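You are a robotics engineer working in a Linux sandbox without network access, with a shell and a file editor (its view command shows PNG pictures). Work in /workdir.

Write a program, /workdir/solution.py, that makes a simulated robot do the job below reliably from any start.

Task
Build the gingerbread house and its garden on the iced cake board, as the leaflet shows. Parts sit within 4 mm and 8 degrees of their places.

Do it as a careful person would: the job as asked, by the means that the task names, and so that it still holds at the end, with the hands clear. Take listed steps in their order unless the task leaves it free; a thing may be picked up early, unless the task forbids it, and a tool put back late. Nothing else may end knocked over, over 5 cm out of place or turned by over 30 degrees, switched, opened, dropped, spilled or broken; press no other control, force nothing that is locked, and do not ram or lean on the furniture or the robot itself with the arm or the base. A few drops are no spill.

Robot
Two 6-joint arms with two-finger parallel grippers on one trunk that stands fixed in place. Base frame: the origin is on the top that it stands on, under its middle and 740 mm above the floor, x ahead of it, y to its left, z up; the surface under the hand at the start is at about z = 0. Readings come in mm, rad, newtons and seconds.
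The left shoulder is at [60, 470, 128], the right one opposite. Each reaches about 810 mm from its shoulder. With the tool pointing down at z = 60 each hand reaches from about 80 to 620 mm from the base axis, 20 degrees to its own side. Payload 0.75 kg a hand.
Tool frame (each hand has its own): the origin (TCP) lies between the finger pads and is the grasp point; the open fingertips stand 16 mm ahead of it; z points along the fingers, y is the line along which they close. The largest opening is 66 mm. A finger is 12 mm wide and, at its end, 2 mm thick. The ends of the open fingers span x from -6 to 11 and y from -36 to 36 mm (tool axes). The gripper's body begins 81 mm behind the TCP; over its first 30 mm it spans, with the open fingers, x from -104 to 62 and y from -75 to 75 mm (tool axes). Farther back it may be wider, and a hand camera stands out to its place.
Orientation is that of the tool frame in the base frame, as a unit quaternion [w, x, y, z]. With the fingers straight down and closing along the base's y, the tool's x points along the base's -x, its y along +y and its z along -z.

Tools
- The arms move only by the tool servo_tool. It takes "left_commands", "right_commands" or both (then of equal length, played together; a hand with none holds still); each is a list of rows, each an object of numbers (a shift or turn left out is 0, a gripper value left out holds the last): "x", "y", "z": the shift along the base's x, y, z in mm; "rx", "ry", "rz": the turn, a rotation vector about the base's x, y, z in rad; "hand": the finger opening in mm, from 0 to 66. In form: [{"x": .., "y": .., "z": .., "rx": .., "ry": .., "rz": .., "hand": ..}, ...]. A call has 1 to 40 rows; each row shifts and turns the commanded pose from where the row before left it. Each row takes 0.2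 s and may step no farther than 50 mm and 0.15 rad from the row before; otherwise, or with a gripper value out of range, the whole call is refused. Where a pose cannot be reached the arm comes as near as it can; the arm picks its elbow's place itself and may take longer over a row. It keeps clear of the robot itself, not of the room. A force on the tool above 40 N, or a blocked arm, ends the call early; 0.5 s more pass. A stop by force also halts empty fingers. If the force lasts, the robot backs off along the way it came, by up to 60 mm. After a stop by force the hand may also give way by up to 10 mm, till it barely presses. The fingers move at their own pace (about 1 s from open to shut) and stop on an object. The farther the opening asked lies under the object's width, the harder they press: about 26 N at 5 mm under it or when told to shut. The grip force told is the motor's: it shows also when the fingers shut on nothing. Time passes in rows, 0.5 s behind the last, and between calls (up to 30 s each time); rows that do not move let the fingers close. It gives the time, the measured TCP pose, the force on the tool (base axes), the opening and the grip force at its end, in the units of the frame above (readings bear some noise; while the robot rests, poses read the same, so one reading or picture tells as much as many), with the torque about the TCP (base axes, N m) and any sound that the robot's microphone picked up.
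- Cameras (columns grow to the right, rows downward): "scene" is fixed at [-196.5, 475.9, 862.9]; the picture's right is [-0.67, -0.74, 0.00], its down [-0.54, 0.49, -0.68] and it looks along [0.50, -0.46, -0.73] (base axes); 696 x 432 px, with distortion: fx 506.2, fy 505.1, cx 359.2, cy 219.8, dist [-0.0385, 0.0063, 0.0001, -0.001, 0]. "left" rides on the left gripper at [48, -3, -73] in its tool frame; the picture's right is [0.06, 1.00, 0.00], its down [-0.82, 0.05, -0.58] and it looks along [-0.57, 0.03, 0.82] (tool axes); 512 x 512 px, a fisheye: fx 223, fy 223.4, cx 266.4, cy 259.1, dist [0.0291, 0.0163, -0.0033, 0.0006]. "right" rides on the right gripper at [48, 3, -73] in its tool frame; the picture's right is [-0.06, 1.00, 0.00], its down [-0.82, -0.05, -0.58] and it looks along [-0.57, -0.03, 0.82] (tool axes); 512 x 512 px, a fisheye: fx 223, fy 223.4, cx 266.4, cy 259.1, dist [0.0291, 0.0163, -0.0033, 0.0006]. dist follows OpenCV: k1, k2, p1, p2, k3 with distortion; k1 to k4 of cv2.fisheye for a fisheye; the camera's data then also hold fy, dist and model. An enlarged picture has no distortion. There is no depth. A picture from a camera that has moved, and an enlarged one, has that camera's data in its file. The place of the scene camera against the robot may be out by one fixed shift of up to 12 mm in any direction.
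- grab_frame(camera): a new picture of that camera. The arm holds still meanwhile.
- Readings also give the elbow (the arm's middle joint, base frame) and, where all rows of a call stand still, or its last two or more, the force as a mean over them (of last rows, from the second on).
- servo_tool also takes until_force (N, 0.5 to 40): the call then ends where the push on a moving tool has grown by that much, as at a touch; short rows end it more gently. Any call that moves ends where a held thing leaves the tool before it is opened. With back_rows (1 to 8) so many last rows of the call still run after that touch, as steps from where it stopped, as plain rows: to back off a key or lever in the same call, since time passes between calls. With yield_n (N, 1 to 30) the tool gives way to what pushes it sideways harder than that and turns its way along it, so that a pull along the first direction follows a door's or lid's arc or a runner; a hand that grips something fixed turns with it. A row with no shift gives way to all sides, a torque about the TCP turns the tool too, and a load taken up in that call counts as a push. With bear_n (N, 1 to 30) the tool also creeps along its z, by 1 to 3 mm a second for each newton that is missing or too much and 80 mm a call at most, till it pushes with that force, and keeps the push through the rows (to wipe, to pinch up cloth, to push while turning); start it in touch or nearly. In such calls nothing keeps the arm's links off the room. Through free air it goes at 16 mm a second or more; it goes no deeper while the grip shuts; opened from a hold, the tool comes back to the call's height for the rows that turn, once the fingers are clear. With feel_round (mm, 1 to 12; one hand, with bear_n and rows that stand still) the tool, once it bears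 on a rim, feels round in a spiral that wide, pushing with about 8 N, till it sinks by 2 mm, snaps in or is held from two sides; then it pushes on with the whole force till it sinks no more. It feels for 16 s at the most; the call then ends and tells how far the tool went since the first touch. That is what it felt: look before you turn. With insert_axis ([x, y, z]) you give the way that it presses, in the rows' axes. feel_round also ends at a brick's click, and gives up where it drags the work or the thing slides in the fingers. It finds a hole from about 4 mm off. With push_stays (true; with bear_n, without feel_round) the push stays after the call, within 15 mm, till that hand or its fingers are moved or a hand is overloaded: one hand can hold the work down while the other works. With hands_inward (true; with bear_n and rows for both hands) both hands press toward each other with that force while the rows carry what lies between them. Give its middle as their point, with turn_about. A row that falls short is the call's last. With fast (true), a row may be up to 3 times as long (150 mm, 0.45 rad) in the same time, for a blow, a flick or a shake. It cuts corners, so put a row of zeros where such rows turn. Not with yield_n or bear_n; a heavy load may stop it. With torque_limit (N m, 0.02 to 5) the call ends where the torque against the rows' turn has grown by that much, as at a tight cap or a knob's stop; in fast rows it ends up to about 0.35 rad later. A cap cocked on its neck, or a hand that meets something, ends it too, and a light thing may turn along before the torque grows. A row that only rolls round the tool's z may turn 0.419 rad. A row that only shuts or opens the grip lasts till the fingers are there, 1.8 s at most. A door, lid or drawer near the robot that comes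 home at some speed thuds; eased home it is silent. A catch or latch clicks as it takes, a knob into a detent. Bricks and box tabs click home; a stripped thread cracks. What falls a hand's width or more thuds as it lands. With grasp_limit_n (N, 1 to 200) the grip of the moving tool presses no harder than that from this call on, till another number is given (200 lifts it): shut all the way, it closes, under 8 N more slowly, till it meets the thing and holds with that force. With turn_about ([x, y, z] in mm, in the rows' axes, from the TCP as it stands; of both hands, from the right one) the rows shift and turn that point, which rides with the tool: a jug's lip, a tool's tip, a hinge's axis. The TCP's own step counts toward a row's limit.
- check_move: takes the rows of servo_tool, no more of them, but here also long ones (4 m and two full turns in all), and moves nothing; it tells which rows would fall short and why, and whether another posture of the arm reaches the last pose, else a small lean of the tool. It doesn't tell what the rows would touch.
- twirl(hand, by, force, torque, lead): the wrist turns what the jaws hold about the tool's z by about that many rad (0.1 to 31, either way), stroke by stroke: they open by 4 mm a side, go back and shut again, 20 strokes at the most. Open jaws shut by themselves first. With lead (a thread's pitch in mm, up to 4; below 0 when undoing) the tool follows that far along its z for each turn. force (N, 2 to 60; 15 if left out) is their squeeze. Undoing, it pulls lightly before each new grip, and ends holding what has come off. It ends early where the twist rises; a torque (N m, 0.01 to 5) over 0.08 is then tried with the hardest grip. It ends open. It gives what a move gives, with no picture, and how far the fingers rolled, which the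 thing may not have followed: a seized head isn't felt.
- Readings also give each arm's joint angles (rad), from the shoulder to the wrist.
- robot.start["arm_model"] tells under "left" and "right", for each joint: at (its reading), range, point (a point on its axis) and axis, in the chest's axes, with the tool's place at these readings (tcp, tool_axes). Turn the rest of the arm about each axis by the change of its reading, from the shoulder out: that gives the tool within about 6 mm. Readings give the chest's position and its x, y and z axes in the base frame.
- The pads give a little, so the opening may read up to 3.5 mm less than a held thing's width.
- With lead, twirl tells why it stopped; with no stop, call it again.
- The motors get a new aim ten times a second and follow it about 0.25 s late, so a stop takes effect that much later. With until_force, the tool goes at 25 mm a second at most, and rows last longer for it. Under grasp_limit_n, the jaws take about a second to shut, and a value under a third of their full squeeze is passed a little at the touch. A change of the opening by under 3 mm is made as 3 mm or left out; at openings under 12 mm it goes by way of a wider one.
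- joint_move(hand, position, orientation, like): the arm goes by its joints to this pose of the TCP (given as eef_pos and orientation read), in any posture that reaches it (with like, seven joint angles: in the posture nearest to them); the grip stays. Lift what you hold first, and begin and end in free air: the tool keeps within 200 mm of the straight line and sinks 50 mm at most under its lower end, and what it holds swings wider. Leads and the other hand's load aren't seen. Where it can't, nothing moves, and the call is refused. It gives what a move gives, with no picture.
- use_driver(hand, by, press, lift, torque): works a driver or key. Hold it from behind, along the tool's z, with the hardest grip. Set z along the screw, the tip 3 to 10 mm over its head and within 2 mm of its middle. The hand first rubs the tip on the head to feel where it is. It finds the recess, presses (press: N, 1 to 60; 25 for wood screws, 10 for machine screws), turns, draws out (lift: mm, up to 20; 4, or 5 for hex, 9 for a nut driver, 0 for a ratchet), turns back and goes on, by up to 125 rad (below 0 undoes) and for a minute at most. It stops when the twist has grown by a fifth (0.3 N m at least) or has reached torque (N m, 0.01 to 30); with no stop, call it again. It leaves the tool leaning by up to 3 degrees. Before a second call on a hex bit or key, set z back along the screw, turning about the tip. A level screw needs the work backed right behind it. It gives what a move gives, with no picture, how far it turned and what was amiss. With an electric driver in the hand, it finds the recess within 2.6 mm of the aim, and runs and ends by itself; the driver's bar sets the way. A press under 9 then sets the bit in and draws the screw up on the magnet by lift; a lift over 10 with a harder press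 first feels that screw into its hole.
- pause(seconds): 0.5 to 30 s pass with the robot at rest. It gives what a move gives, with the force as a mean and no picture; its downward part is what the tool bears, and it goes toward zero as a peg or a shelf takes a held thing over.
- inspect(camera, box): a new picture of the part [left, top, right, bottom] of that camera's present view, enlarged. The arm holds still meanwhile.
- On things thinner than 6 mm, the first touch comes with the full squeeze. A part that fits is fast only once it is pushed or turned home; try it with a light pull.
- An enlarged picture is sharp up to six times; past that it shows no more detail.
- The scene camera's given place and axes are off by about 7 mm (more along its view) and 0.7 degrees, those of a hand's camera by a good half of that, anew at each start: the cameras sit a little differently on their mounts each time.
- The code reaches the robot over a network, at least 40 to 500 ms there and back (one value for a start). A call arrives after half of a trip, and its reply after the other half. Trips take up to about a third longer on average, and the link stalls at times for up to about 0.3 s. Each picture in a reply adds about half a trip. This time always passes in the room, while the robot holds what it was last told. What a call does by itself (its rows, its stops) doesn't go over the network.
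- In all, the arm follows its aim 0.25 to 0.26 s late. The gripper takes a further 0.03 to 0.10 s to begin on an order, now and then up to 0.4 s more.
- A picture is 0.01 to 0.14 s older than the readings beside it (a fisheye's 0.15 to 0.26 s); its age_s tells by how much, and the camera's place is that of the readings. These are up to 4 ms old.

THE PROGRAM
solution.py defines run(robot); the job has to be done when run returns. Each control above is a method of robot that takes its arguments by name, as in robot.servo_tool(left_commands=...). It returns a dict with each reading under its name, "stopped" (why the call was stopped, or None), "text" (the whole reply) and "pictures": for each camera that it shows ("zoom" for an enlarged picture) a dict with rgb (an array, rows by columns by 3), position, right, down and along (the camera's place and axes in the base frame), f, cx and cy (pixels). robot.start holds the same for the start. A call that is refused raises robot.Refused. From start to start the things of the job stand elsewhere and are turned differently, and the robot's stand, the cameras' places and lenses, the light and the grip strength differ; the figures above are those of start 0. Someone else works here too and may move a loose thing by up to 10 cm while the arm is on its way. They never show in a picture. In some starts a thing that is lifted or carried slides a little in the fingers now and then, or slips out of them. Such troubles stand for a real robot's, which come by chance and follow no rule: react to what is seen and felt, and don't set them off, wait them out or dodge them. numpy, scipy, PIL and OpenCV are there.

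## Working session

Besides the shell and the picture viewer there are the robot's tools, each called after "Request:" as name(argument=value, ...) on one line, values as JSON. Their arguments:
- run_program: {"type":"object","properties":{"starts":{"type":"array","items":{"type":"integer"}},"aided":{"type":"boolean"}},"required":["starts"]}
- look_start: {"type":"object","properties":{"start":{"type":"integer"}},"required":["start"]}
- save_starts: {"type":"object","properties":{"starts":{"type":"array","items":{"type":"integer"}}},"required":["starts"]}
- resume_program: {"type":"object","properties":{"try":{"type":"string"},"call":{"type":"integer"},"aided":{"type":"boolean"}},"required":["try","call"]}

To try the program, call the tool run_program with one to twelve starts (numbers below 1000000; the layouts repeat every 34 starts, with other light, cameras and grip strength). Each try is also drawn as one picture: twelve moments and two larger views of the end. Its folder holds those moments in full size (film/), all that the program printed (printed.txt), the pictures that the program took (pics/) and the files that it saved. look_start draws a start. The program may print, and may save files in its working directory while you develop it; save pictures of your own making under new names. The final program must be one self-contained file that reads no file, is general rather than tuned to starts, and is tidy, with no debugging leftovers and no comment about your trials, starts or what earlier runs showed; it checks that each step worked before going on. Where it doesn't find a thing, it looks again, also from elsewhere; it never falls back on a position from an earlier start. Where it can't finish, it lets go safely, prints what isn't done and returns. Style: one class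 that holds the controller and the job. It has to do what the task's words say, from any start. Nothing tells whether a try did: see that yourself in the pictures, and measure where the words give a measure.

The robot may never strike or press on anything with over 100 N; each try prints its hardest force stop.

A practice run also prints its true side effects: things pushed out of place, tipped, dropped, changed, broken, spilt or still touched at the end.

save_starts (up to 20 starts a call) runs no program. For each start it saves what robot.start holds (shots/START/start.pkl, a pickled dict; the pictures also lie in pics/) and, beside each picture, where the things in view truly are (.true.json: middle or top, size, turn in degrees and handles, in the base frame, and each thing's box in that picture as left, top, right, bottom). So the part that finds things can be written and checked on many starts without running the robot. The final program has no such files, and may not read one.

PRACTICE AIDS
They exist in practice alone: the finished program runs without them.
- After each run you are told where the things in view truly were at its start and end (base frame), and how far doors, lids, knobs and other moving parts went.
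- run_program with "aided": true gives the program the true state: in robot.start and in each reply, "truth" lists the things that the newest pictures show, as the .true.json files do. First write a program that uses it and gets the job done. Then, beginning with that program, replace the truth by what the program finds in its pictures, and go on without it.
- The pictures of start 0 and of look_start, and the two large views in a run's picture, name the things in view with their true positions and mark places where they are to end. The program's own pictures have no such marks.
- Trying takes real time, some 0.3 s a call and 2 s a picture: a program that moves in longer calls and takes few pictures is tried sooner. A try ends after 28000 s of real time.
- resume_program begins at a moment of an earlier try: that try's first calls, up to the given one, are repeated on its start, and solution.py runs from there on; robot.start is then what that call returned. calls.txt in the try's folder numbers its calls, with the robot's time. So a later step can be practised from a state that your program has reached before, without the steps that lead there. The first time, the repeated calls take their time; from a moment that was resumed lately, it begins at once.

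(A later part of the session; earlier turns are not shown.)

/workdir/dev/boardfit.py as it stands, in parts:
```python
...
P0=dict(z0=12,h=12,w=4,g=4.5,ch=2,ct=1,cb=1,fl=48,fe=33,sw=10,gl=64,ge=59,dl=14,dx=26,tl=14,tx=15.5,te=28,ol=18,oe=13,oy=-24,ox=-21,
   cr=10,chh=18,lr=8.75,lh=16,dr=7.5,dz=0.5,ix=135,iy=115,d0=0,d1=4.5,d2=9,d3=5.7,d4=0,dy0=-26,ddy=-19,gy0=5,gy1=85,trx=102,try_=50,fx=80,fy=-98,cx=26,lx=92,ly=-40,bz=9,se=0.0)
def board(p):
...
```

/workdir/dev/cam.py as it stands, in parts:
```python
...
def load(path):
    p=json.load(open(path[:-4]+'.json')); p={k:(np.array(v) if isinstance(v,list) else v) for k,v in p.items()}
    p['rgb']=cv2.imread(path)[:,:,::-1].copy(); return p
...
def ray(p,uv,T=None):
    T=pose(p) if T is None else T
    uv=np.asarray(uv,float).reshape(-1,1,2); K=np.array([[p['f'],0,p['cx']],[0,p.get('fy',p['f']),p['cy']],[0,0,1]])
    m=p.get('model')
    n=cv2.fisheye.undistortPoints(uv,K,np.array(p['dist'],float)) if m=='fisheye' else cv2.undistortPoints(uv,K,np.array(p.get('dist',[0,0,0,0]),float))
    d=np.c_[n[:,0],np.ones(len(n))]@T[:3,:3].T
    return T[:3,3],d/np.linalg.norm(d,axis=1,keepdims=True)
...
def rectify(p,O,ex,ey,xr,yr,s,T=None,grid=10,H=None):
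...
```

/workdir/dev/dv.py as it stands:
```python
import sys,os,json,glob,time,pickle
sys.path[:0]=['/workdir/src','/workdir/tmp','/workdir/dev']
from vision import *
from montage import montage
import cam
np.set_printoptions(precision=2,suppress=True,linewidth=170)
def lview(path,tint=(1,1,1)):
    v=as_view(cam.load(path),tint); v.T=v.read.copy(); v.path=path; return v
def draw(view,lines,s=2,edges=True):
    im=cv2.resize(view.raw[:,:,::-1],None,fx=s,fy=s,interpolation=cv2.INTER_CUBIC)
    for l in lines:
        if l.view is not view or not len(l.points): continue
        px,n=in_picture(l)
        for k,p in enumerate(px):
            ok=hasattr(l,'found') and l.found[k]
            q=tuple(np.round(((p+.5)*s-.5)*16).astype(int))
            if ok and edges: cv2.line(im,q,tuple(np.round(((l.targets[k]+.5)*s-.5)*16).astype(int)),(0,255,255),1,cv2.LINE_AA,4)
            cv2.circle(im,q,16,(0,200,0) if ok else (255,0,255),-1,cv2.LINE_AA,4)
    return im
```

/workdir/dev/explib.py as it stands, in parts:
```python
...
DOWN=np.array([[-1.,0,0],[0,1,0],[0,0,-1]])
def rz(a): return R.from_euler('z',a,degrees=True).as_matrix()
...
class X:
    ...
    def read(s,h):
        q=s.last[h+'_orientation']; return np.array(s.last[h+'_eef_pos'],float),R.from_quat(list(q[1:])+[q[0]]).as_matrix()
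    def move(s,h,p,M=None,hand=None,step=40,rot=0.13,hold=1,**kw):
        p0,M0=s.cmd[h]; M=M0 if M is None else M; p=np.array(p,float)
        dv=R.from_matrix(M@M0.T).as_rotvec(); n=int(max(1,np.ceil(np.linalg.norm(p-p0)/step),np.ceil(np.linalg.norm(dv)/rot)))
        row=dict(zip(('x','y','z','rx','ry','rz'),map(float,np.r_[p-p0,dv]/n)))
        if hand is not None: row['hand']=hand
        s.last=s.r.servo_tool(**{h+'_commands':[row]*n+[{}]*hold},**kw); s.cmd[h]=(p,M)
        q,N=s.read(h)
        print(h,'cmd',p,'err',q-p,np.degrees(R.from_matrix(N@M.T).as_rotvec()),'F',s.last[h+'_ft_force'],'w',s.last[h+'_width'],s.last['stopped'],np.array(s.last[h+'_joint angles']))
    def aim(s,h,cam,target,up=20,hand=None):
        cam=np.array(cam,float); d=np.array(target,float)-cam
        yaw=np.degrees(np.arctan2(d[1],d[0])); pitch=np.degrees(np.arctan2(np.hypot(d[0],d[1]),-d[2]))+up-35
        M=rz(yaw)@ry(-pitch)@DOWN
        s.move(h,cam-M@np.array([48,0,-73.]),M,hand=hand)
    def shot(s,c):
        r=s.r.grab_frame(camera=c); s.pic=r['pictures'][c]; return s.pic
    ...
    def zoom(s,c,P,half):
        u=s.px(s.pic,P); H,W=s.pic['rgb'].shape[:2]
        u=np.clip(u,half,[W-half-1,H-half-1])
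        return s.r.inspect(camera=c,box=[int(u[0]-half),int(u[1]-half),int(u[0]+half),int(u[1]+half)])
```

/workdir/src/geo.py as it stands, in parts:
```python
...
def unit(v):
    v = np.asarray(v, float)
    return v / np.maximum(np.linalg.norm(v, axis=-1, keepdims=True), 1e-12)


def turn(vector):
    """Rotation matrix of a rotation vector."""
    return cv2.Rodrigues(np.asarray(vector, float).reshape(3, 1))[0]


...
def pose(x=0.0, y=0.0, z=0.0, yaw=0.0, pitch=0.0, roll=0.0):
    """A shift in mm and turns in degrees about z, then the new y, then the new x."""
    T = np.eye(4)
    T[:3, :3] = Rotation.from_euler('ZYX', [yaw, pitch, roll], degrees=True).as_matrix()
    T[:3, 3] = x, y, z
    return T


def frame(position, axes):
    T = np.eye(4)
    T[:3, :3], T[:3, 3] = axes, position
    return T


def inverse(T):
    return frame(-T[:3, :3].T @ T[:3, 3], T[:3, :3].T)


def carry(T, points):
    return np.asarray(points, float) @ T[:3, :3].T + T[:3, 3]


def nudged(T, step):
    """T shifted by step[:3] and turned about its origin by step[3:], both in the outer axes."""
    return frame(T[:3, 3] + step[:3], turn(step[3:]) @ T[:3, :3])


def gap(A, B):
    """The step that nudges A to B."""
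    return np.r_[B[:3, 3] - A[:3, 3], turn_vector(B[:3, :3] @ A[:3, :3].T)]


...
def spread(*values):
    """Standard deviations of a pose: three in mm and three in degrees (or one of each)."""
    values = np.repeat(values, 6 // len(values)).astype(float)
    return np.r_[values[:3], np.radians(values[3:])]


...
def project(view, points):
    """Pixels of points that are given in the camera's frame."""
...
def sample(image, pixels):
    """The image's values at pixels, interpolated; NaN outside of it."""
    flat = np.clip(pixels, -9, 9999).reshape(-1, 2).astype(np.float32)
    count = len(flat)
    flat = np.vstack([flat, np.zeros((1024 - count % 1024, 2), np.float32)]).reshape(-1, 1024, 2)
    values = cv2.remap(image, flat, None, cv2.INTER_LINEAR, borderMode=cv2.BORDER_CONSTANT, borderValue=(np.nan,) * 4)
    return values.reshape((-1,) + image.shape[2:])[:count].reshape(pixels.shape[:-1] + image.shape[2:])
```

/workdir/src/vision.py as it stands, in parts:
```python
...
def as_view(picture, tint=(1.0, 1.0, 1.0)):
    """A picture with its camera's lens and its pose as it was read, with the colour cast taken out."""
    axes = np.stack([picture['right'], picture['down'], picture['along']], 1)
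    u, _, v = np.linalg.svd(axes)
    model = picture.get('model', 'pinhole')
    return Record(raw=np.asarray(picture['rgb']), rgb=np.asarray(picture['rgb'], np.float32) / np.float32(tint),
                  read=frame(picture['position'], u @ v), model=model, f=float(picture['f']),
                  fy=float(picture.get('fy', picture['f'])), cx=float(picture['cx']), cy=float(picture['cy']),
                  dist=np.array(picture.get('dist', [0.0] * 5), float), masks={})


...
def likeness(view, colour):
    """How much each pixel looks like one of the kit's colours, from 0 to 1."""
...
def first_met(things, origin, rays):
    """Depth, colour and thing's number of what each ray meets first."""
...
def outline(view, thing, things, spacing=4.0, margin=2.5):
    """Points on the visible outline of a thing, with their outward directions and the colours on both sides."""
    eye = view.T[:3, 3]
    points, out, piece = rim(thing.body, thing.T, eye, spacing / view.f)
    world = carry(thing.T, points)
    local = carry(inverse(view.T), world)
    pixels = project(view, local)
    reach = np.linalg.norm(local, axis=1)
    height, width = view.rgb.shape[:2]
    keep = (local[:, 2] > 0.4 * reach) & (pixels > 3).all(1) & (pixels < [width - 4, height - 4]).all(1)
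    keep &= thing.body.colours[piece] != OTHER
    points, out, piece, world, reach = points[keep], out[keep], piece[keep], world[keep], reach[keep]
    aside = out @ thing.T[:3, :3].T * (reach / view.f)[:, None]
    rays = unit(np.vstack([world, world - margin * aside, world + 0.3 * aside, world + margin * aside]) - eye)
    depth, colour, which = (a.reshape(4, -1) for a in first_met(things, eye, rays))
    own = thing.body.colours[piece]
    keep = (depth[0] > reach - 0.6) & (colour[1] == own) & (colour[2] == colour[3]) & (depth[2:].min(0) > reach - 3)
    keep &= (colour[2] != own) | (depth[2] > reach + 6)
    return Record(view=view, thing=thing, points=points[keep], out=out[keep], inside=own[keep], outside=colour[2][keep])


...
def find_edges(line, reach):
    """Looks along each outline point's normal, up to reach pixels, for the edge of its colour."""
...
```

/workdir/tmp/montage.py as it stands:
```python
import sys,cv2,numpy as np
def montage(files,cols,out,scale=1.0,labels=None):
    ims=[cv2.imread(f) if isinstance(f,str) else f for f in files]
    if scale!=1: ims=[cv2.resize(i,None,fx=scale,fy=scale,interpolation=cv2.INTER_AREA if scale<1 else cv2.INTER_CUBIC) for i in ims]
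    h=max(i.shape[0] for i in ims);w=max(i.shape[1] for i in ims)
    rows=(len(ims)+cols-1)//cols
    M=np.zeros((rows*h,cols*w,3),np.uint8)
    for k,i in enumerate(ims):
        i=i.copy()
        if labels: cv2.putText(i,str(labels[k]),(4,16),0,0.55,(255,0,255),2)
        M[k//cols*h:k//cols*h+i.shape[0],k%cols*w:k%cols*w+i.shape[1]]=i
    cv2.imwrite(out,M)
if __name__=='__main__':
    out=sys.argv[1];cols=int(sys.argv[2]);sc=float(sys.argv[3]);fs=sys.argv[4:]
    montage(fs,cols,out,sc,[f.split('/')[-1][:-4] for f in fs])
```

View /workdir/tmp/a.png

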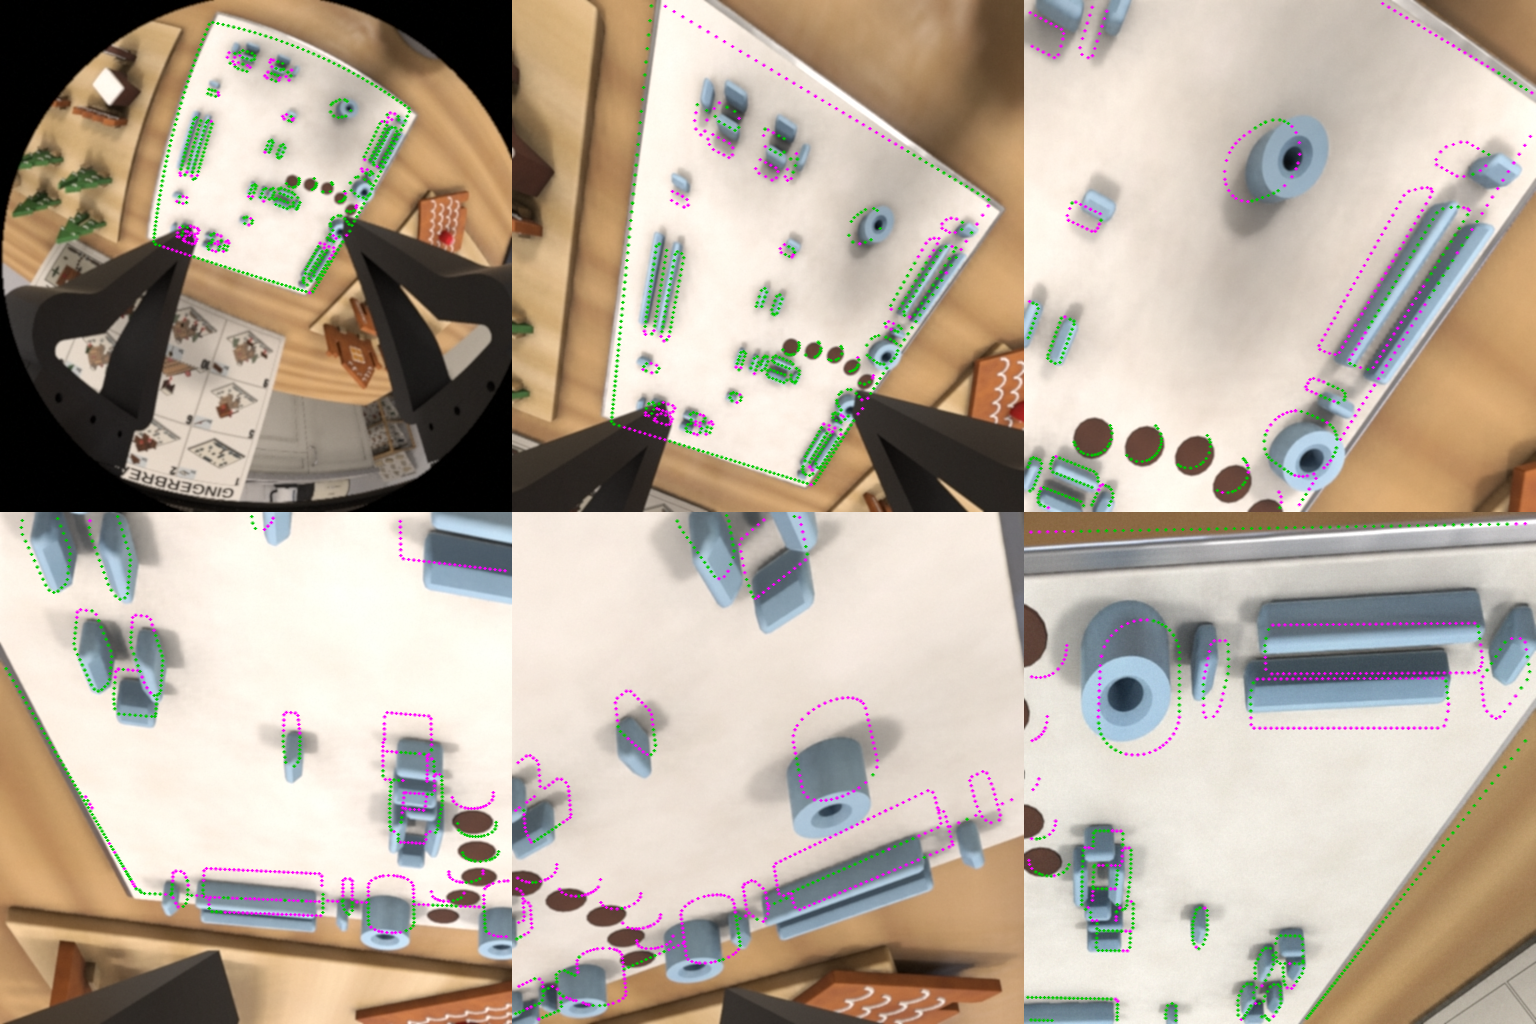

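```bash
cd /workdir; python3 - <<'E'
s=open('src/vision.py').read()
s=s.replace("""    keep = (depth[0] > reach - 0.6) & (colour[1] == own) & (colour[2] == colour[3]) & (depth[2:].min(0) > reach - 3)
""","""    keep = (depth[0] > reach - 0.6) & (colour[1] == own) & (colour[2] == colour[3])
    keep &= depth[2:].min(0) > reach * (1 - 3 * margin / view.f) - 2
""")
s+='''

def pixel_rates(view, world):
    """How the pixels of points move as the points move along the outer axes."""
    local = carry(inverse(view.T), world)
    return np.stack([project(view, local + 0.05 * axis) - project(view, local - 0.05 * axis)
                     for axis in view.T[:3, :3]], -1) / 0.1


def tie(a, b, sigma, on_a=None, on_b=None):
    """States that a frame on a and a frame on b coincide, within sigma along the former's axes."""
    return a, np.eye(4) if on_a is None else on_a, b, np.eye(4) if on_b is None else on_b, sigma


def anchor(b, sigma, pivot=None):
    """Ties b to where it is now; pivot is the frame about which it may turn."""
    pivot = b.T if pivot is None else pivot
    return tie(Record(T=pivot.copy()), b, sigma, on_b=inverse(b.T) @ pivot)


def adjust(lines, free, ties, scale):
    """Moves the free views and things so that the outlines meet the edges found; gives the covariance."""
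    slot = {id(item): slice(6 * k, 6 * k + 6) for k, item in enumerate(free)}
    size = 6 * len(free)
    for _ in range(4):
        H, g = 1e-9 * np.eye(size), np.zeros(size)
        for line in lines:
            if not line.found.any():
                continue
            view, normals = line.view, line.normals[line.found]
            world = carry(line.thing.T, line.points[line.found])
            local = carry(inverse(view.T), world)
            miss = ((line.targets[line.found] - project(view, local)) * normals).sum(1)
            pull = np.einsum('nk,nkj->nj', normals, pixel_rates(view, world))
            J = np.zeros((len(miss), size))
            for item, sign in ((line.thing, 1), (view, -1)):
                if id(item) in slot:
                    J[:, slot[id(item)]] = sign * np.c_[pull, np.cross(world - item.T[:3, 3], pull)]
            noise = 0.6 ** 2 + (0.25 * view.f / np.linalg.norm(local, axis=1)) ** 2
            weight = 1 / (1 + miss ** 2 / (scale ** 2 + noise / 3)) ** 2 / (noise + scale ** 2)
            H += J.T @ (J * weight[:, None])
            g += J.T @ (weight * miss)
        for a, on_a, b, on_b, sigma in ties:
            A, B = a.T @ on_a, b.T @ on_b
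            axes = np.kron(np.eye(2), A[:3, :3].T) / sigma[:, None]
            J = np.zeros((6, size))
            for item, sign in ((b, 1), (a, -1)):
                if id(item) in slot:
                    lever = np.eye(6)
                    lever[:3, 3:] = np.cross(B[:3, 3] - item.T[:3, 3], np.eye(3))
                    J[:, slot[id(item)]] = sign * axes @ lever
            H += J.T @ J
            g -= J.T @ axes @ gap(A, B)
        step = np.linalg.solve(H, g)
        for item in free:
            item.T = nudged(item.T, step[slot[id(item)]])
    return np.linalg.inv(H)


def refine(pairs, things, free, ties, reaches=(8, 4, 3, 2)):
    """Fits the free poses to the edges of each (view, thing) pair; gives the outlines and the covariance."""
    for reach in reaches:
        lines = [find_edges(outline(view, thing, things), reach) for view, thing in pairs]
        covariance = adjust(lines, free, ties, reach / 4)
    return lines, covariance


def stencil(view, thing, things, widths=(2, 5, 9), limit=400):
    """Points just within and just around a thing's outline, with the colour that they have or lack."""
    line = outline(view, thing, things, spacing=3.0)
    keep = line.inside != line.outside
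    eye, world = view.T[:3, 3], carry(thing.T, line.points[keep])
    aside = line.out[keep] @ thing.T[:3, :3].T * np.linalg.norm(world - eye, axis=1)[:, None] / view.f
    steps = np.r_[widths, np.negative(widths)]
    points = (world + steps[:, None, None] * aside).reshape(-1, 3)
    colours, within = np.tile(line.inside[keep], len(steps)), np.repeat(steps < 0, len(world))
    met = first_met(things, eye, unit(points - eye))[1]
    chosen = np.nonzero((met == colours) == within)[0]
    chosen = np.random.default_rng(0).permutation(chosen)[:limit]
    within = within[chosen]
    weights = np.where(within, 1 / max(within.sum(), 8), -1 / max((~within).sum(), 8))
    return Record(view=view, points=points[chosen], colours=colours[chosen], weights=weights)


def agreement(marks, moved=None):
    """How well a stencil fits its picture, up to 1; moved holds its points for many poses."""
    pixels = project(marks.view, carry(inverse(marks.view.T), marks.points if moved is None else moved))
    total = np.zeros(pixels.shape[:-2])
    for colour in np.unique(marks.colours):
        own = marks.colours == colour
        total += np.nan_to_num(sample(likeness(marks.view, colour), pixels[..., own, :])) @ marks.weights[own]
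    return total


def search(pairs, things, item, sigma, pivot=None, tries=1200):
    """Moves a view or a thing to where the outlines of the pairs fit best, within about sigma about pivot."""
    pivot = item.T if pivot is None else pivot
    stencils = [stencil(view, thing, things, limit=max(120, 400 // len(pairs))) for view, thing in pairs]
    stencils = [marks for marks in stencils if len(marks.points) > 8]
    if not stencils:
        return 0.0
    centre, axes = pivot[:3, 3], np.kron(np.eye(2), pivot[:3, :3]) * sigma
    motion = np.zeros((6, 6))
    for marks in stencils:
        rates = pixel_rates(marks.view, marks.points)
        J = np.concatenate([rates, np.cross((marks.points - centre)[:, None], rates)], -1).reshape(-1, 6) @ axes
        motion += J.T @ J / len(marks.points) / len(stencils)
    rng = np.random.default_rng(1)
    pool = np.vstack([np.zeros(6), rng.normal(size=(tries, 6)) * 1.2])
    for pixels in (6.0, 4.0, 2.5, 1.5, 1.0, 0.7):
        steps = pool @ axes.T
        turns = Rotation.from_rotvec(steps[:, 3:]).as_matrix().transpose(0, 2, 1)
        fit = sum(agreement(marks, (marks.points - centre) @ turns + (centre + steps[:, :3])[:, None])
                  for marks in stencils) / len(stencils)
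        order = np.argsort(0.003 * (pool ** 2).sum(1) - fit)
        best, quality = steps[order[0]], fit[order[0]]
        shape = np.linalg.cholesky(np.linalg.inv(2 * np.eye(6) + motion / pixels ** 2))
        elite = pool[order[:int(6 * pixels) + 4]]
        pool = np.vstack([elite, elite[rng.integers(len(elite), size=300)] + rng.normal(size=(300, 6)) @ shape.T * 0.7])
    shift = frame(centre + best[:3] - turn(best[3:]) @ centre, turn(best[3:]))
    item.T = (inverse(shift) if hasattr(item, 'rgb') else shift) @ item.T
    return float(quality)
'''
open('src/vision.py','w').write(s)
E
cat >> dev/dv.py <<'E'
def paramfit(make,P,names,lines,thing_filter,free,ties,scale=0.7,prior=2.0):
    """one GN step on shape params; uses signed distance of edge lines (same topology assumed by nearest edge)."""
    slot={id(it):slice(6*k,6*k+6) for k,it in enumerate(free)}; n=6*len(free); m=len(names)
    base=make(P); alts=[make({**P,k:P[k]+0.05}) for k in names]
    H=1e-9*np.eye(n+m); g=np.zeros(n+m); H[n:,n:]+=np.eye(m)/prior**2; res=[]
    key=lambda b,e:None
    # map each edge end to the corner index
    from scipy.spatial import cKDTree
    offs=np.cumsum([0]+[len(c) for c in base.clouds])
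    ia=np.array([offs[o]+np.argmin(np.linalg.norm(base.clouds[o]-e[0],axis=1)) for e,o in zip(base.edges,base.owners)])
    ib=np.array([offs[o]+np.argmin(np.linalg.norm(base.clouds[o]-e[1],axis=1)) for e,o in zip(base.edges,base.owners)])
    D=np.stack([(a.corners-base.corners)/0.05 for a in alts],-1)
    a,b=base.edges[:,0],base.edges[:,1]
    for l in lines:
        if not l.found.any(): continue
        v=l.view; N=l.normals[l.found]; pts=l.points[l.found]; W=carry(l.thing.T,pts); loc=carry(inverse(v.T),W)
        miss=((l.targets[l.found]-project(v,loc))*N).sum(1); pull=np.einsum('nk,nkj->nj',N,pixel_rates(v,W))
        J=np.zeros((len(miss),n+m))
        for it,sg in((l.thing,1),(v,-1)):
            if id(it) in slot: J[:,slot[id(it)]]=sg*np.c_[pull,np.cross(W-it.T[:3,3],pull)]
        if thing_filter(l.thing):
            t=(((pts[:,None]-a)*(b-a)).sum(-1)/((b-a)**2).sum(-1)).clip(0,1); d=np.linalg.norm(a+t[...,None]*(b-a)-pts[:,None],axis=-1); e=d.argmin(1); t=t[np.arange(len(e)),e][:,None,None]
            dP=(1-t)*D[ia[e]]+t*D[ib[e]]; J[:,n:]=np.einsum('nj,njm->nm',pull@l.thing.T[:3,:3],dP)
            res.append(miss*np.linalg.norm(loc,axis=1)/v.f)
        noise=0.6**2+(0.25*v.f/np.linalg.norm(loc,axis=1))**2
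        w=1/(1+miss**2/(scale**2+noise/3))**2/(noise+scale**2)
        H+=J.T@(J*w[:,None]); g+=J.T@(w*miss)
    for a_,on_a,b_,on_b,sigma in ties:
        A,B=a_.T@on_a,b_.T@on_b; axes=np.kron(np.eye(2),A[:3,:3].T)/sigma[:,None]; J=np.zeros((6,n+m))
        for it,sg in((b_,1),(a_,-1)):
            if id(it) in slot:
                lever=np.eye(6); lever[:3,3:]=np.cross(B[:3,3]-it.T[:3,3],np.eye(3)); J[:,slot[id(it)]]=sg*axes@lever
        H+=J.T@J; g-=J.T@axes@gap(A,B)
    st=np.linalg.solve(H,g)
    for it in free: it.T=nudged(it.T,st[slot[id(it)]])
    res=np.concatenate(res); sd=np.sqrt(np.diag(np.linalg.inv(H)))[n:]
    return {**P,**{k:P[k]+st[n+i] for i,k in enumerate(names)}},np.median(np.abs(res)),dict(zip(names,sd))
E
cat > dev/boardfit2.py <<'E'
from boardfit import *
B=Record(body=board(P0),T=pose(264,-55,0,-174))
groups=[(7,'right'),(17,'right'),(26,'right'),(35,'right'),(47,'left'),(57,'left')]
views=[];ties=[]
for g,c in groups:
    tint=(1.04,1,0.95) if c=='right' else (1.02,1,0.98)
    w=lview(f'../runs/005_start0/pics/{g:03d}_{c}.png',tint)
    tcp=w.read@inverse(pose(0,0,0))@pose(0,0,87)
    t=time.time(); q=search([(w,B)],[B],w,spread(5,2.5),tcp); t1=time.time()
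    refine([(w,B)],[B],[w],[anchor(w,spread(5,3))],(4,3,2)); print(g,q,t1-t,time.time()-t1,gap(w.read,w.T)*[1,1,1,57.3,57.3,57.3])
    views.append(w)
    for k in range(1,6):
        v=lview(f'../runs/005_start0/pics/{g+k:03d}_zoom.png',tint); v.T=w.T@inverse(w.read)@v.read; views.append(v)
        ties.append(tie(w,v,spread(0.1,0.3),on_a=inverse(w.read)@v.read))
P=dict(P0); names=[k for k in P if k not in('z0','se','gy0','cx_','fx','dz')]
for it,reach in enumerate((8,6,4,4,3,3,3,3)):
    lines=[find_edges(outline(v,B,[B]),reach) for v in views]
    P,r,sd=paramfit(board,P,names,lines,lambda t:True,views,ties,reach/4); B.body=board(P); print(it,r)
    for k in ('ch','ct','cb'): P[k]=max(P[k],0.1)
print({k:round(float(P[k]),2) for k in P}); print({k:round(float(v),2) for k,v in sd.items() if v>0.1})
for i in range(0,36,6):
    print([ (gap(views[i].T@inverse(views[i].read)@v.read,v.T)[3:]@v.T[:3,:3]*v.f).round(1).tolist()[:2] for v in views[i+1:i+6]])
lines=[find_edges(outline(v,B,[B]),3) for v in views]
montage([draw(views[k],lines,1,False) for k in (1,3,8,15,26,33)],3,'../tmp/a.png',1.3)
pickle.dump((P,[(v.path,v.T) for v in views]),open('../tmp/board.pkl','wb'))
E
cd dev; time python3 boardfit2.py
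```

```text
7 0.773537745401029 0.18230438232421875 0.04424786567687988 [ 1.18  3.19 -8.51 -0.81 -0.67  3.24]
17 0.7640949096437603 0.1740264892578125 0.04114580154418945 [ 0.03  1.91 -4.99 -0.29 -2.78  1.86]
26 0.8080555866454961 0.15652990341186523 0.04953145980834961 [ 1.26  0.99 -6.03 -1.24 -2.1   3.12]
35 0.743554425526048 0.16223359107971191 0.04074358940124512 [ 3.73  1.05 -4.42 -1.39 -2.52  1.9 ]
47 0.8334634281903205 0.16188955307006836 0.04371166229248047 [ 1.44 -7.3  -2.18  0.64 -2.24 -1.05]
57 0.8443909159676724 0.14904403686523438 0.04263138771057129 [ 2.94 -5.15 -3.48  1.18 -2.08 -1.45]
0 0.7088845865679597
1 0.3019588839125611
2 0.20403435948909007
3 0.20495975643912942
4 0.17439530277120247
5 0.165619642988991
6 0.16051701064293813
7 0.15640036080650027
{'z0': 12.0, 'h': 11.73, 'w': 4.25, 'g': 4.23, 'ch': 1.48, 'ct': 0.51, 'cb': 0.37, 'fl': 46.93, 'fe': 33.16, 'sw': 8.77, 'gl': 61.02, 'ge': 59.17, 'dl': 12.99, 'dx': 24.0, 'tl': 11.54, 'tx': 15.54, 'te': 28.06, 'ol': 16.73, 'oe': 13.07, 'oy': -24.98, 'ox': -21.02, 'cr': 10.52, 'chh': 16.24, 'lr': 9.01, 'lh': 16.1, 'dr': 7.14, 'dz': 0.5, 'ix': 133.89, 'iy': 113.82, 'd0': -0.84, 'd1': 4.35, 'd2': 8.92, 'd3': 5.71, 'd4': -0.2, 'dy0': -25.97, 'ddy': -19.0, 'gy0': 5.0, 'gy1': 85.06, 'trx': 102.15, 'try_': 50.09, 'fx': 80.0, 'fy': -98.0, 'cx': 26.01, 'lx': 92.12, 'ly': -39.98, 'bz': 8.49, 'se': 0.0}
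{}
[[0.3, -0.2], [1.4, -0.6], [1.2, -0.7], [1.5, -1.0], [0.7, -0.6]]
[[0.4, -0.1], [1.2, -1.0], [1.4, -0.7], [1.1, -0.8], [1.0, -0.9]]
[[0.2, -0.3], [1.1, -1.5], [0.7, -1.0], [1.1, -0.2], [1.1, -0.3]]
[[0.3, -0.3], [0.9, -1.1], [1.1, -1.1], [0.9, -0.7], [0.6, -0.5]]
[[0.4, -0.3], [1.0, -0.4], [0.9, -1.3], [1.9, -1.3], [1.8, -1.4]]
[[0.2, -0.4], [0.5, -0.8], [0.5, -1.3], [1.5, -1.8], [1.3, -1.1]]
real	0m27.626s
user	0m44.475s
sys	0m1.037s
```

View /workdir/tmp/a.png

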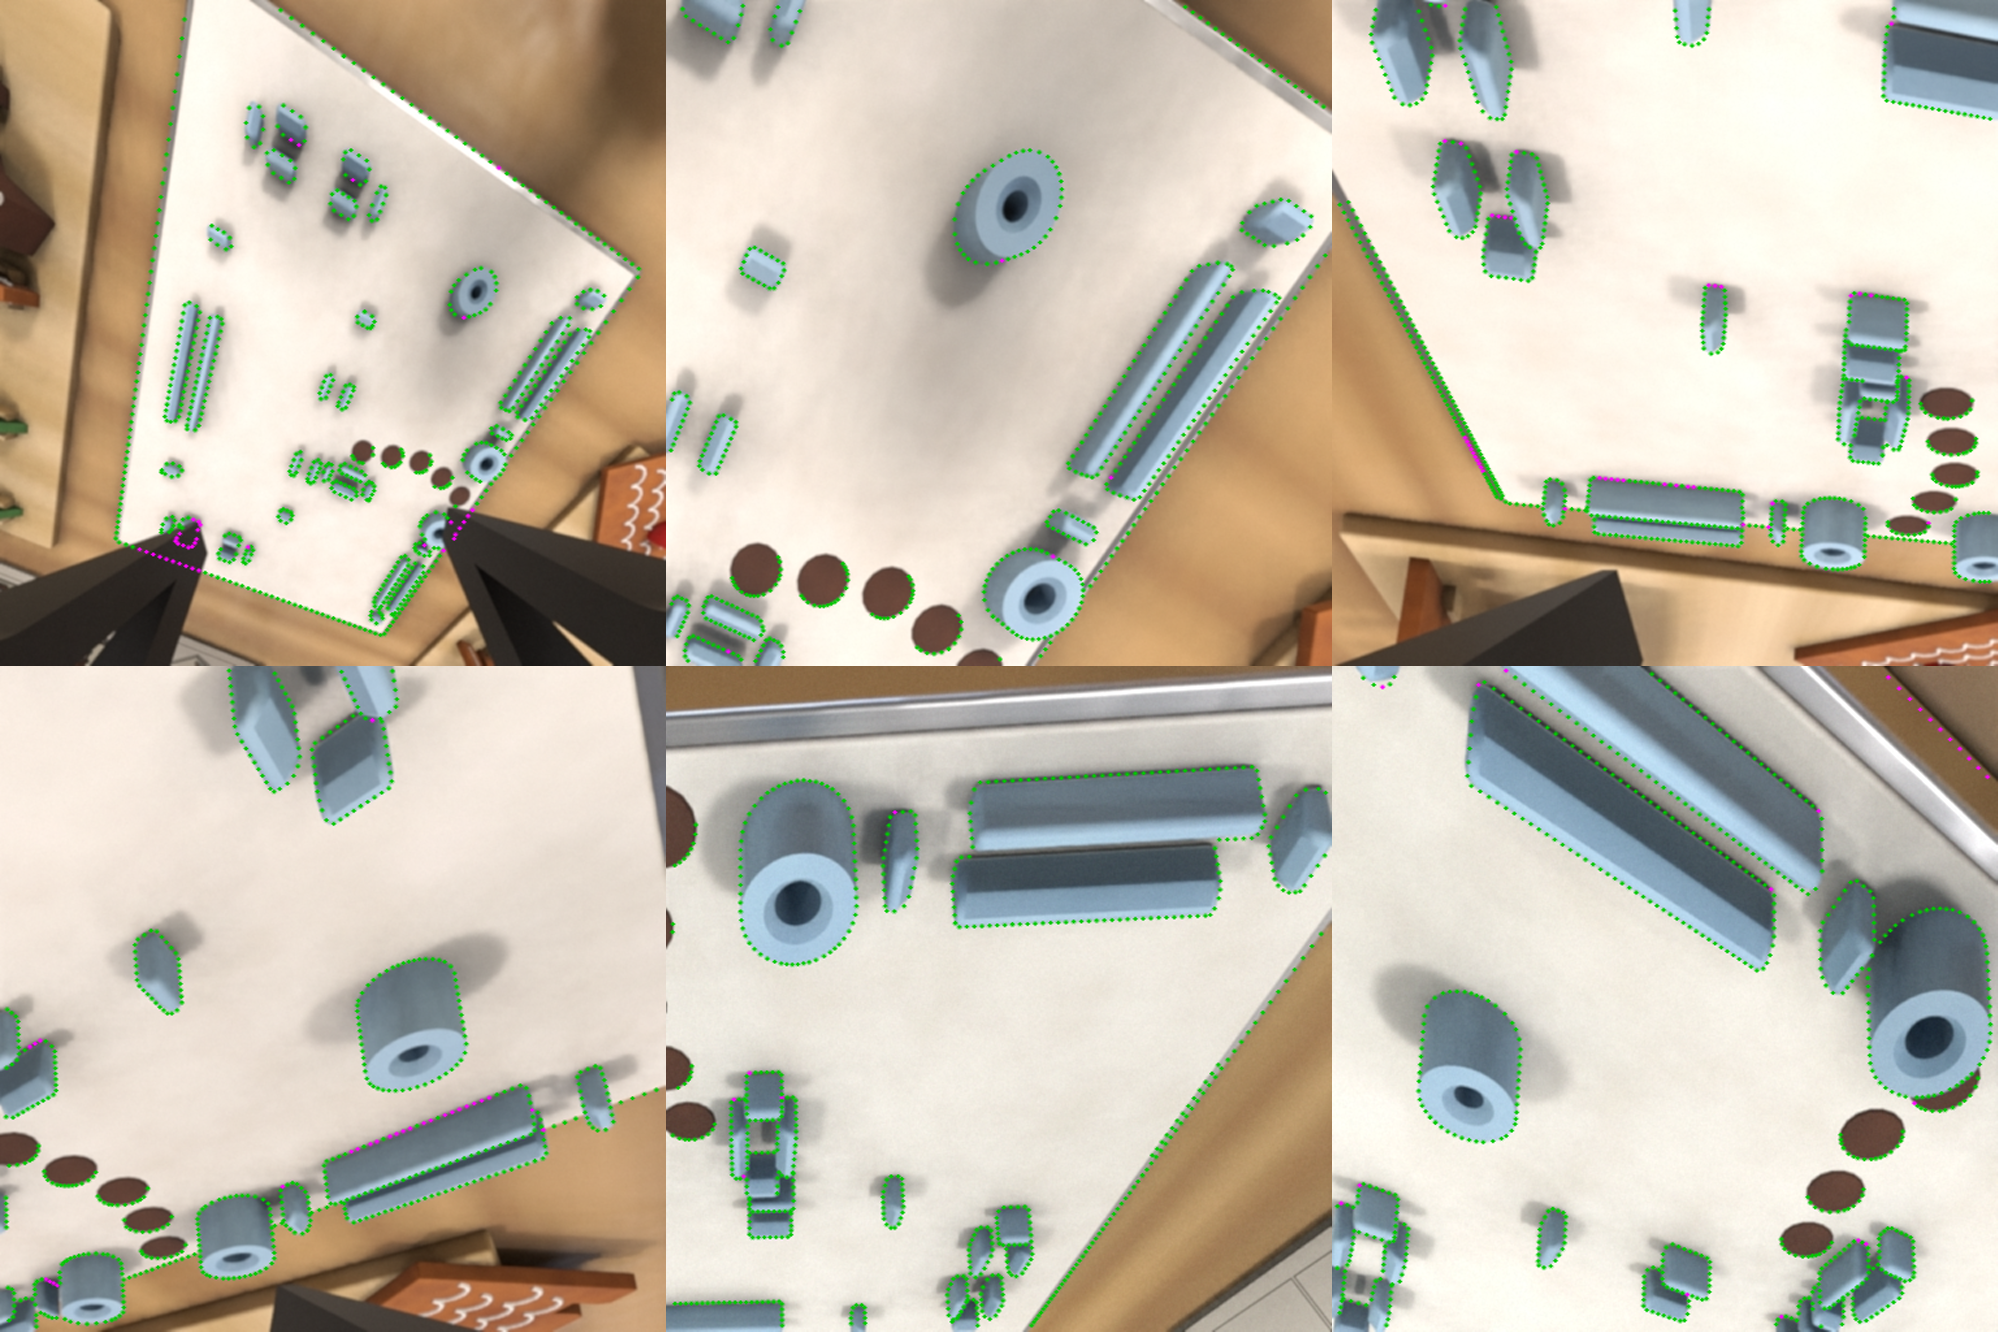

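```bash
cd /workdir; sed -i "s/cx=float(picture\['cx'\]), cy=float(picture\['cy'\]),/cx=picture['cx'] - 0.5, cy=picture['cy'] - 0.5,/" src/vision.py
cd dev; cat > rect.py <<'E'
from dv import *
def pnp(path,obj,img,flip=True):
    p=cam.load(path); img=np.array(img,float)
    if flip: img=511-img
    K=np.array([[p['f'],0,p['cx']],[0,p['f'],p['cy']],[0,0,1]]); return p,K,img
def rect(path,pts,img,xr,yr,s):
    p=cam.load(path); H=cv2.getPerspectiveTransform(np.float32(pts),np.float32(img))
    return cam.rectify(p,0,0,0,xr,yr,s,H=H)
def byread(path,O,yaw,anchor_px,anchor_xy,xr,yr,s,flat=False):
    p=cam.load(path); ex=np.array([np.cos(np.radians(yaw)),np.sin(np.radians(yaw)),0]); ey=np.array([0,0,1.]) if not flat else np.cross([0,0,1.],ex)
    T=cam.pose(p); o,d=cam.ray(p,[anchor_px]); want=unit(np.array(O)+ex*anchor_xy[0]+ey*anchor_xy[1]-o)
    T[:3,:3]=turn(np.cross(d[0],want))@T[:3,:3]
    return cam.rectify(p,O,ex,ey,xr,yr,s,T)
R5='../runs/005_start0/pics/%03d_zoom.png'; R3='../runs/003_start0/pics/%03d_zoom.png'
f=lambda x,y:(511-x%512,511-y%512)
ims=[byread(R5%69,[421.5,342,10],-90,f(762,79),(0,108),(-70,70),(-5,115),5),
byread(R3%8,[421.5,198,10],-90,(555/1.4,(657-608)/1.4),(0,108),(-70,70),(-5,115),5),
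byread(R5%76,[356.5,342,10],-90,f(1788,152),(0,60),(-70,70),(-25,95),5),
byread(R5%79,[245,342,17],-90,f(262,632),(0,42),(-70,70),(-60,60),5,True),
byread(R5%88,[359.5,-342,10],-88,f(1291,877),(0,0),(-35,35),(-5,75),7.5),
byread(R5%91,[423.5,-340,10],-88,f(1795,583),(0,72),(-35,35),(-5,75),7.5),
byread(R5%95,[284.5,-353,10],-88,f(267,1335),(0,0),(-40,40),(-5,45),8),
byread(R5%98,[366,-443,10],-88,f(905,1063),(0,72),(-30,30),(-5,75),7.5),
byread(R3%7,[210.5,-257,10],-88,((1550-974)/1.4,455/1.4),(0,44),(-30,30),(-5,55),7.5)]
montage(ims,3,'../tmp/a.png')
E
python3 rect.py
```

```text
(no output)
```

View /workdir/tmp/a.png

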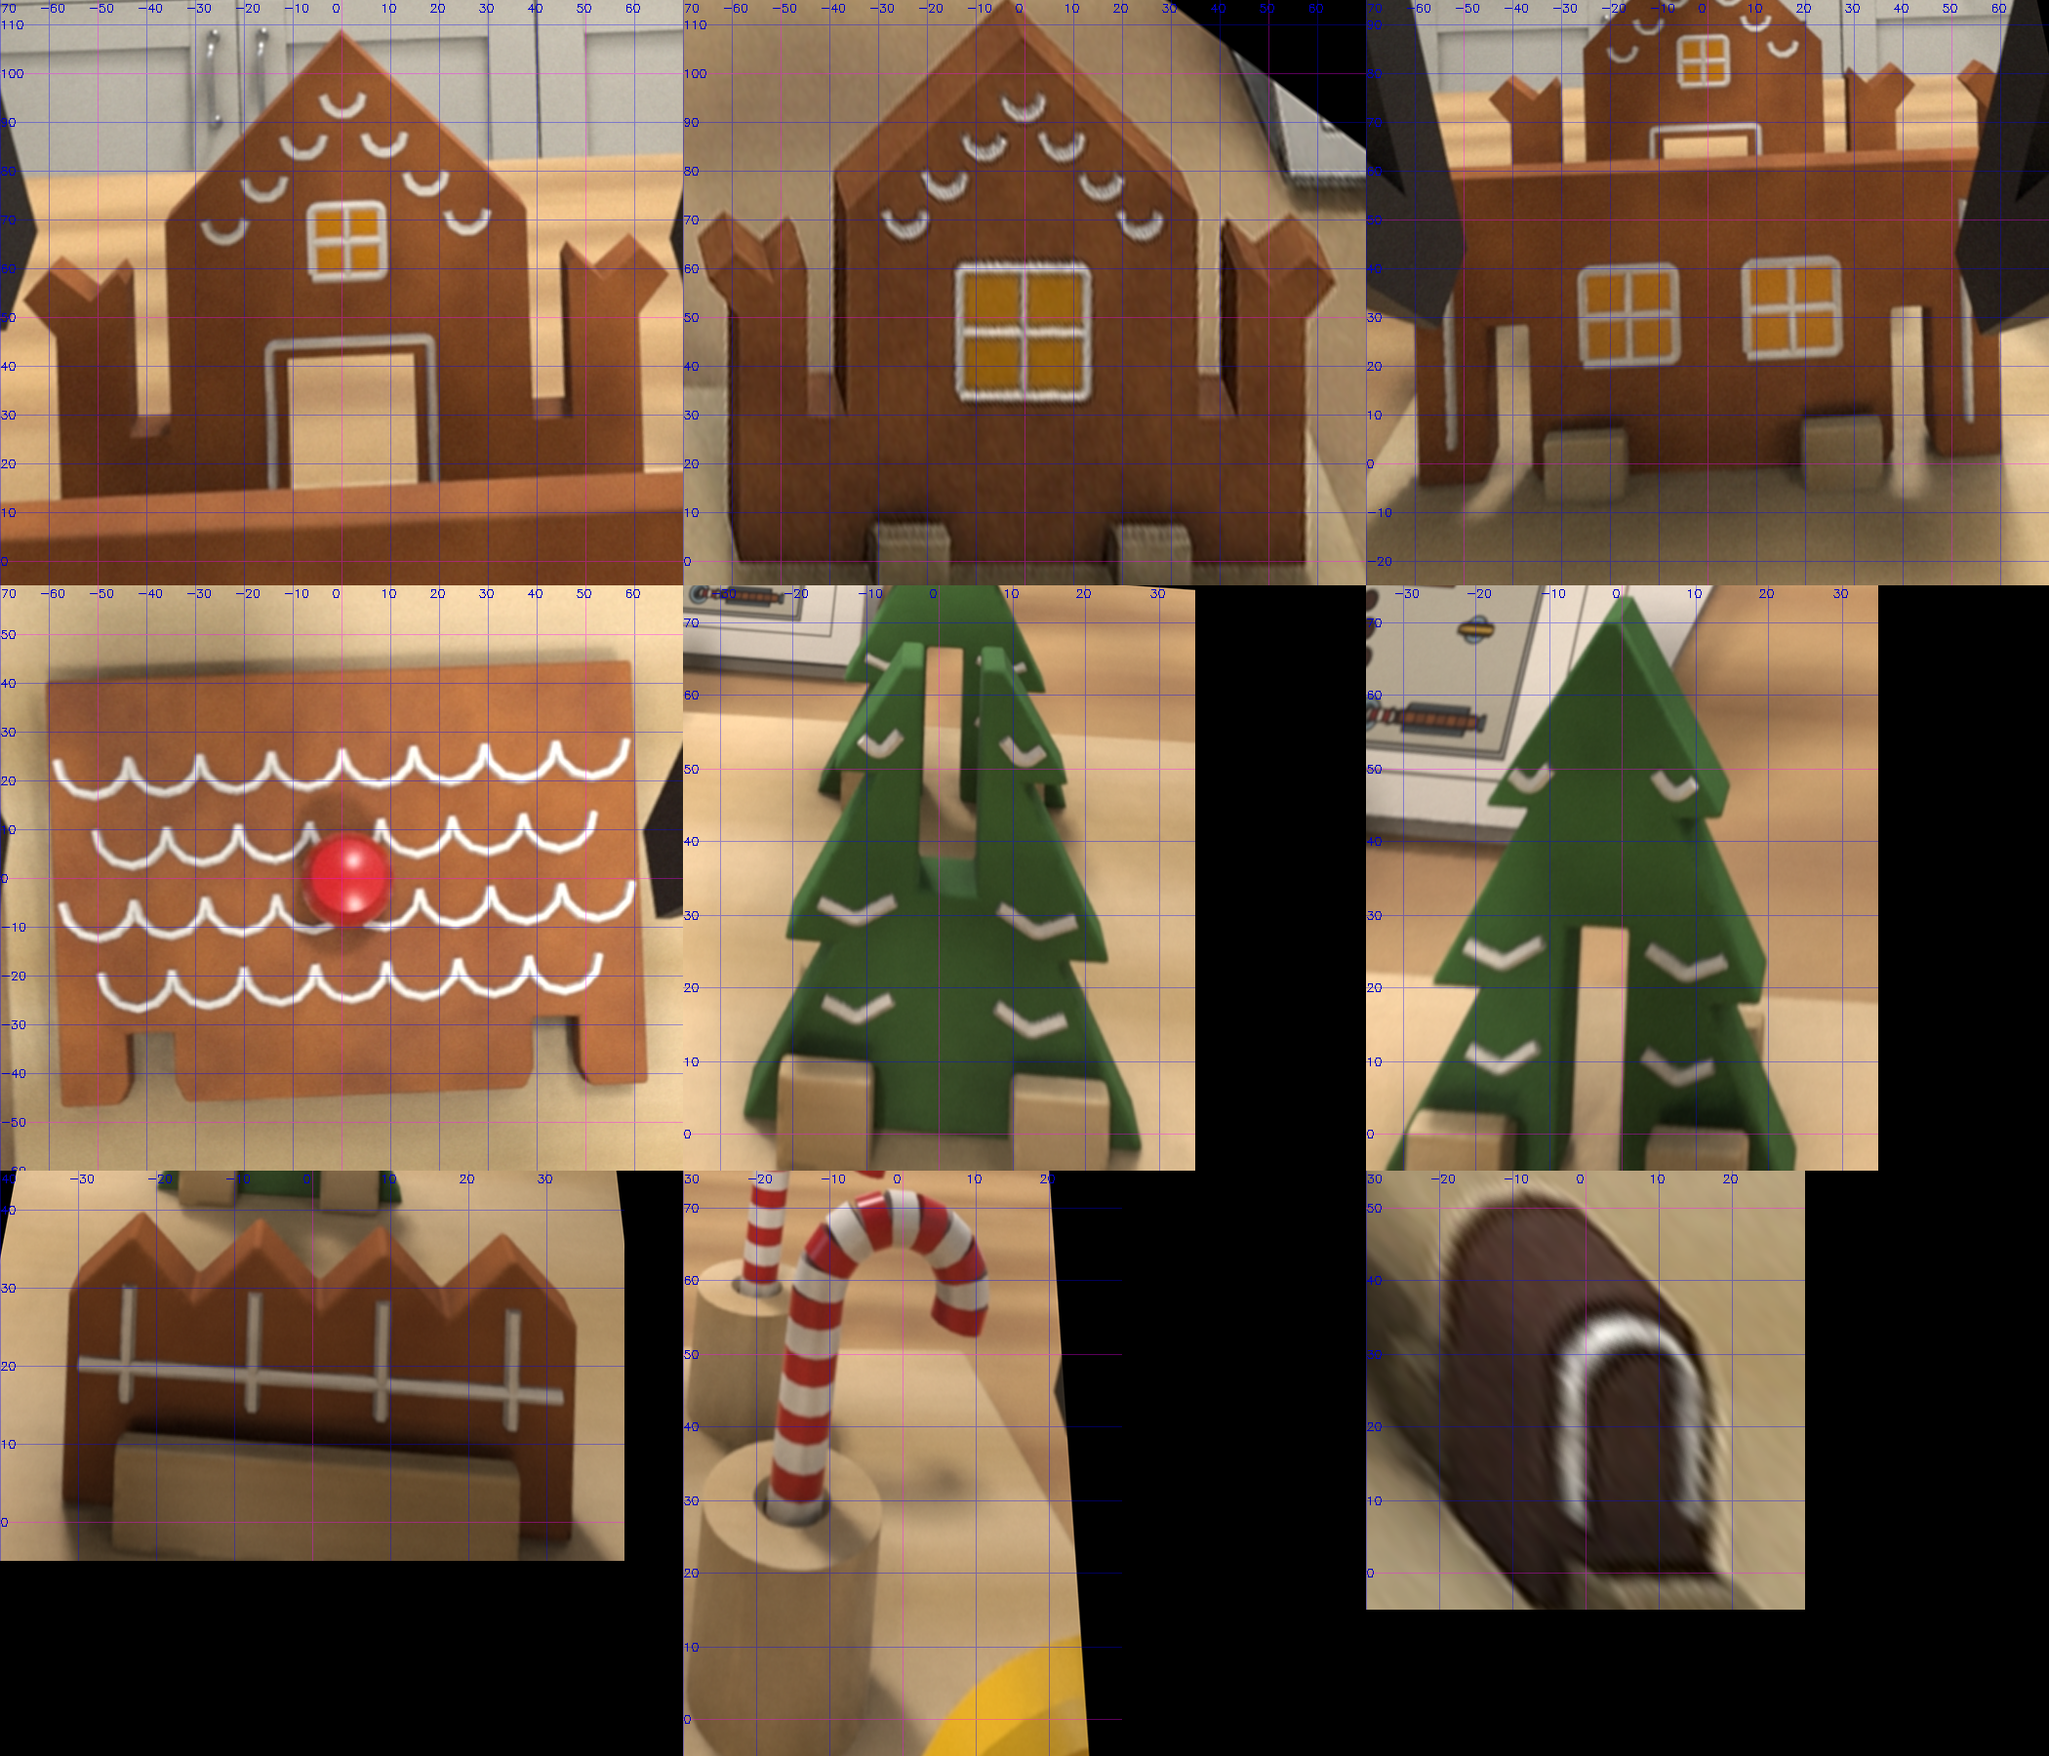

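```bash
cd /workdir; cat > dev/logwrap.py <<'E'
import pickle
class Log:
    def __init__(s,robot):
        s.r=robot; s.start=robot.start; s.Refused=robot.Refused; s.rows=[('start',{},s.strip(robot.start))]
    def strip(s,r):
        d={k:v for k,v in r.items() if k!='pictures'}; d['pictures']={c:dict(p) for c,p in (r.get('pictures') or {}).items()}; return d
    def __getattr__(s,n):
        def f(**k):
            r=getattr(s.r,n)(**k); s.rows.append((n,k,s.strip(r))); return r
        return f
    def save(s): pickle.dump(s.rows,open('log.pkl','wb'))
E
cat dev/explib.py dev/logwrap.py - > solution.py <<'E'
def run(robot):
    robot=Log(robot)
    try: job(robot)
    finally: robot.save()
def job(robot):
    x=X(robot); T={}
    for t in robot.start['truth']: T.setdefault(t['name'],[]).append(np.array(t['centre']))
    B=T['iced cake board'][0]
    x.move('left',[300,330,300],DOWN); x.move('right',[300,-330,300],DOWN)
    def view(h,cam,P,halves):
        x.aim(h,cam,P,up=18); assert x.cmd[h][0][2]>135; x.shot(h)
        for Q,hf in halves: x.zoom(h,Q,hf)
    G=(T['doorway gable'][0]+T['window gable'][0])/2; D=T['chocolate door biscuit'][0]
    for d in ([-190,0,170],[-120,130,190],[-110,-150,190],[-10,0,230],[30,170,200]):
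        view('left',G+d,G+[-35,0,-10],[(G+[-30,72,-10],75),(G+[-30,-72,-10],75)])
    for r in T['gingerbread roof']:
        for d in ([-20,0,230],[-60,-110,200]): view('left',r+d,r,[(r,75)])
    x.move('left',[300,330,300],DOWN)
    C=D+[120,-100,10]
    for d in ([-180,0,170],[-100,130,175],[-40,-150,175],[-10,0,210],[60,150,175]):
        view('right',C+d,C,[(C+[60,55,0],60),(C+[50,-70,0],60),(C+[-60,-60,0],60),(C+[-80,70,-10],60)])
    x.move('right',[300,-330,300],DOWN)
    x.shot('scene')
    for P in (C+[60,55,0],C+[30,-80,0],C+[-90,60,-10],G+[-30,72,0],G+[-30,-72,0]): x.zoom('scene',P,36)
    rng=np.random.default_rng(0)
    for h,s in (('left',1),('right',-1)):
        x.move(h,B*[1,1,0]+[10,40*s,130],DOWN)
        for w in (66,40,20,7,0):
            x.move(h,x.cmd[h][0],hand=w,hold=6); x.shot(h); robot.inspect(camera=h,box=[156,150,376,370])
        x.move(h,x.cmd[h][0],hand=66,hold=4)
        for k in range(22):
            yaw=-s*50+[0,40,80,120,80,40,0,-40,-80,-120,-80,-40][k%12]+rng.uniform(-10,10)
            M=rz(yaw)@DOWN
            if k>=12: M=R.from_rotvec(rng.uniform(-.4,.4,3)*[1,1,0]).as_matrix()@M
            x.move(h,B*[1,1,0]+[rng.uniform(-50,50),rng.uniform(-20,90)*s,rng.uniform(90,190)],M,hold=2); x.shot(h)
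        x.move(h,B*[1,1,0]+[10,40*s,220],rz(-s*30)@DOWN)
        x.move(h,[300,330*s,300],DOWN)
E
```

```text
(no output)
```

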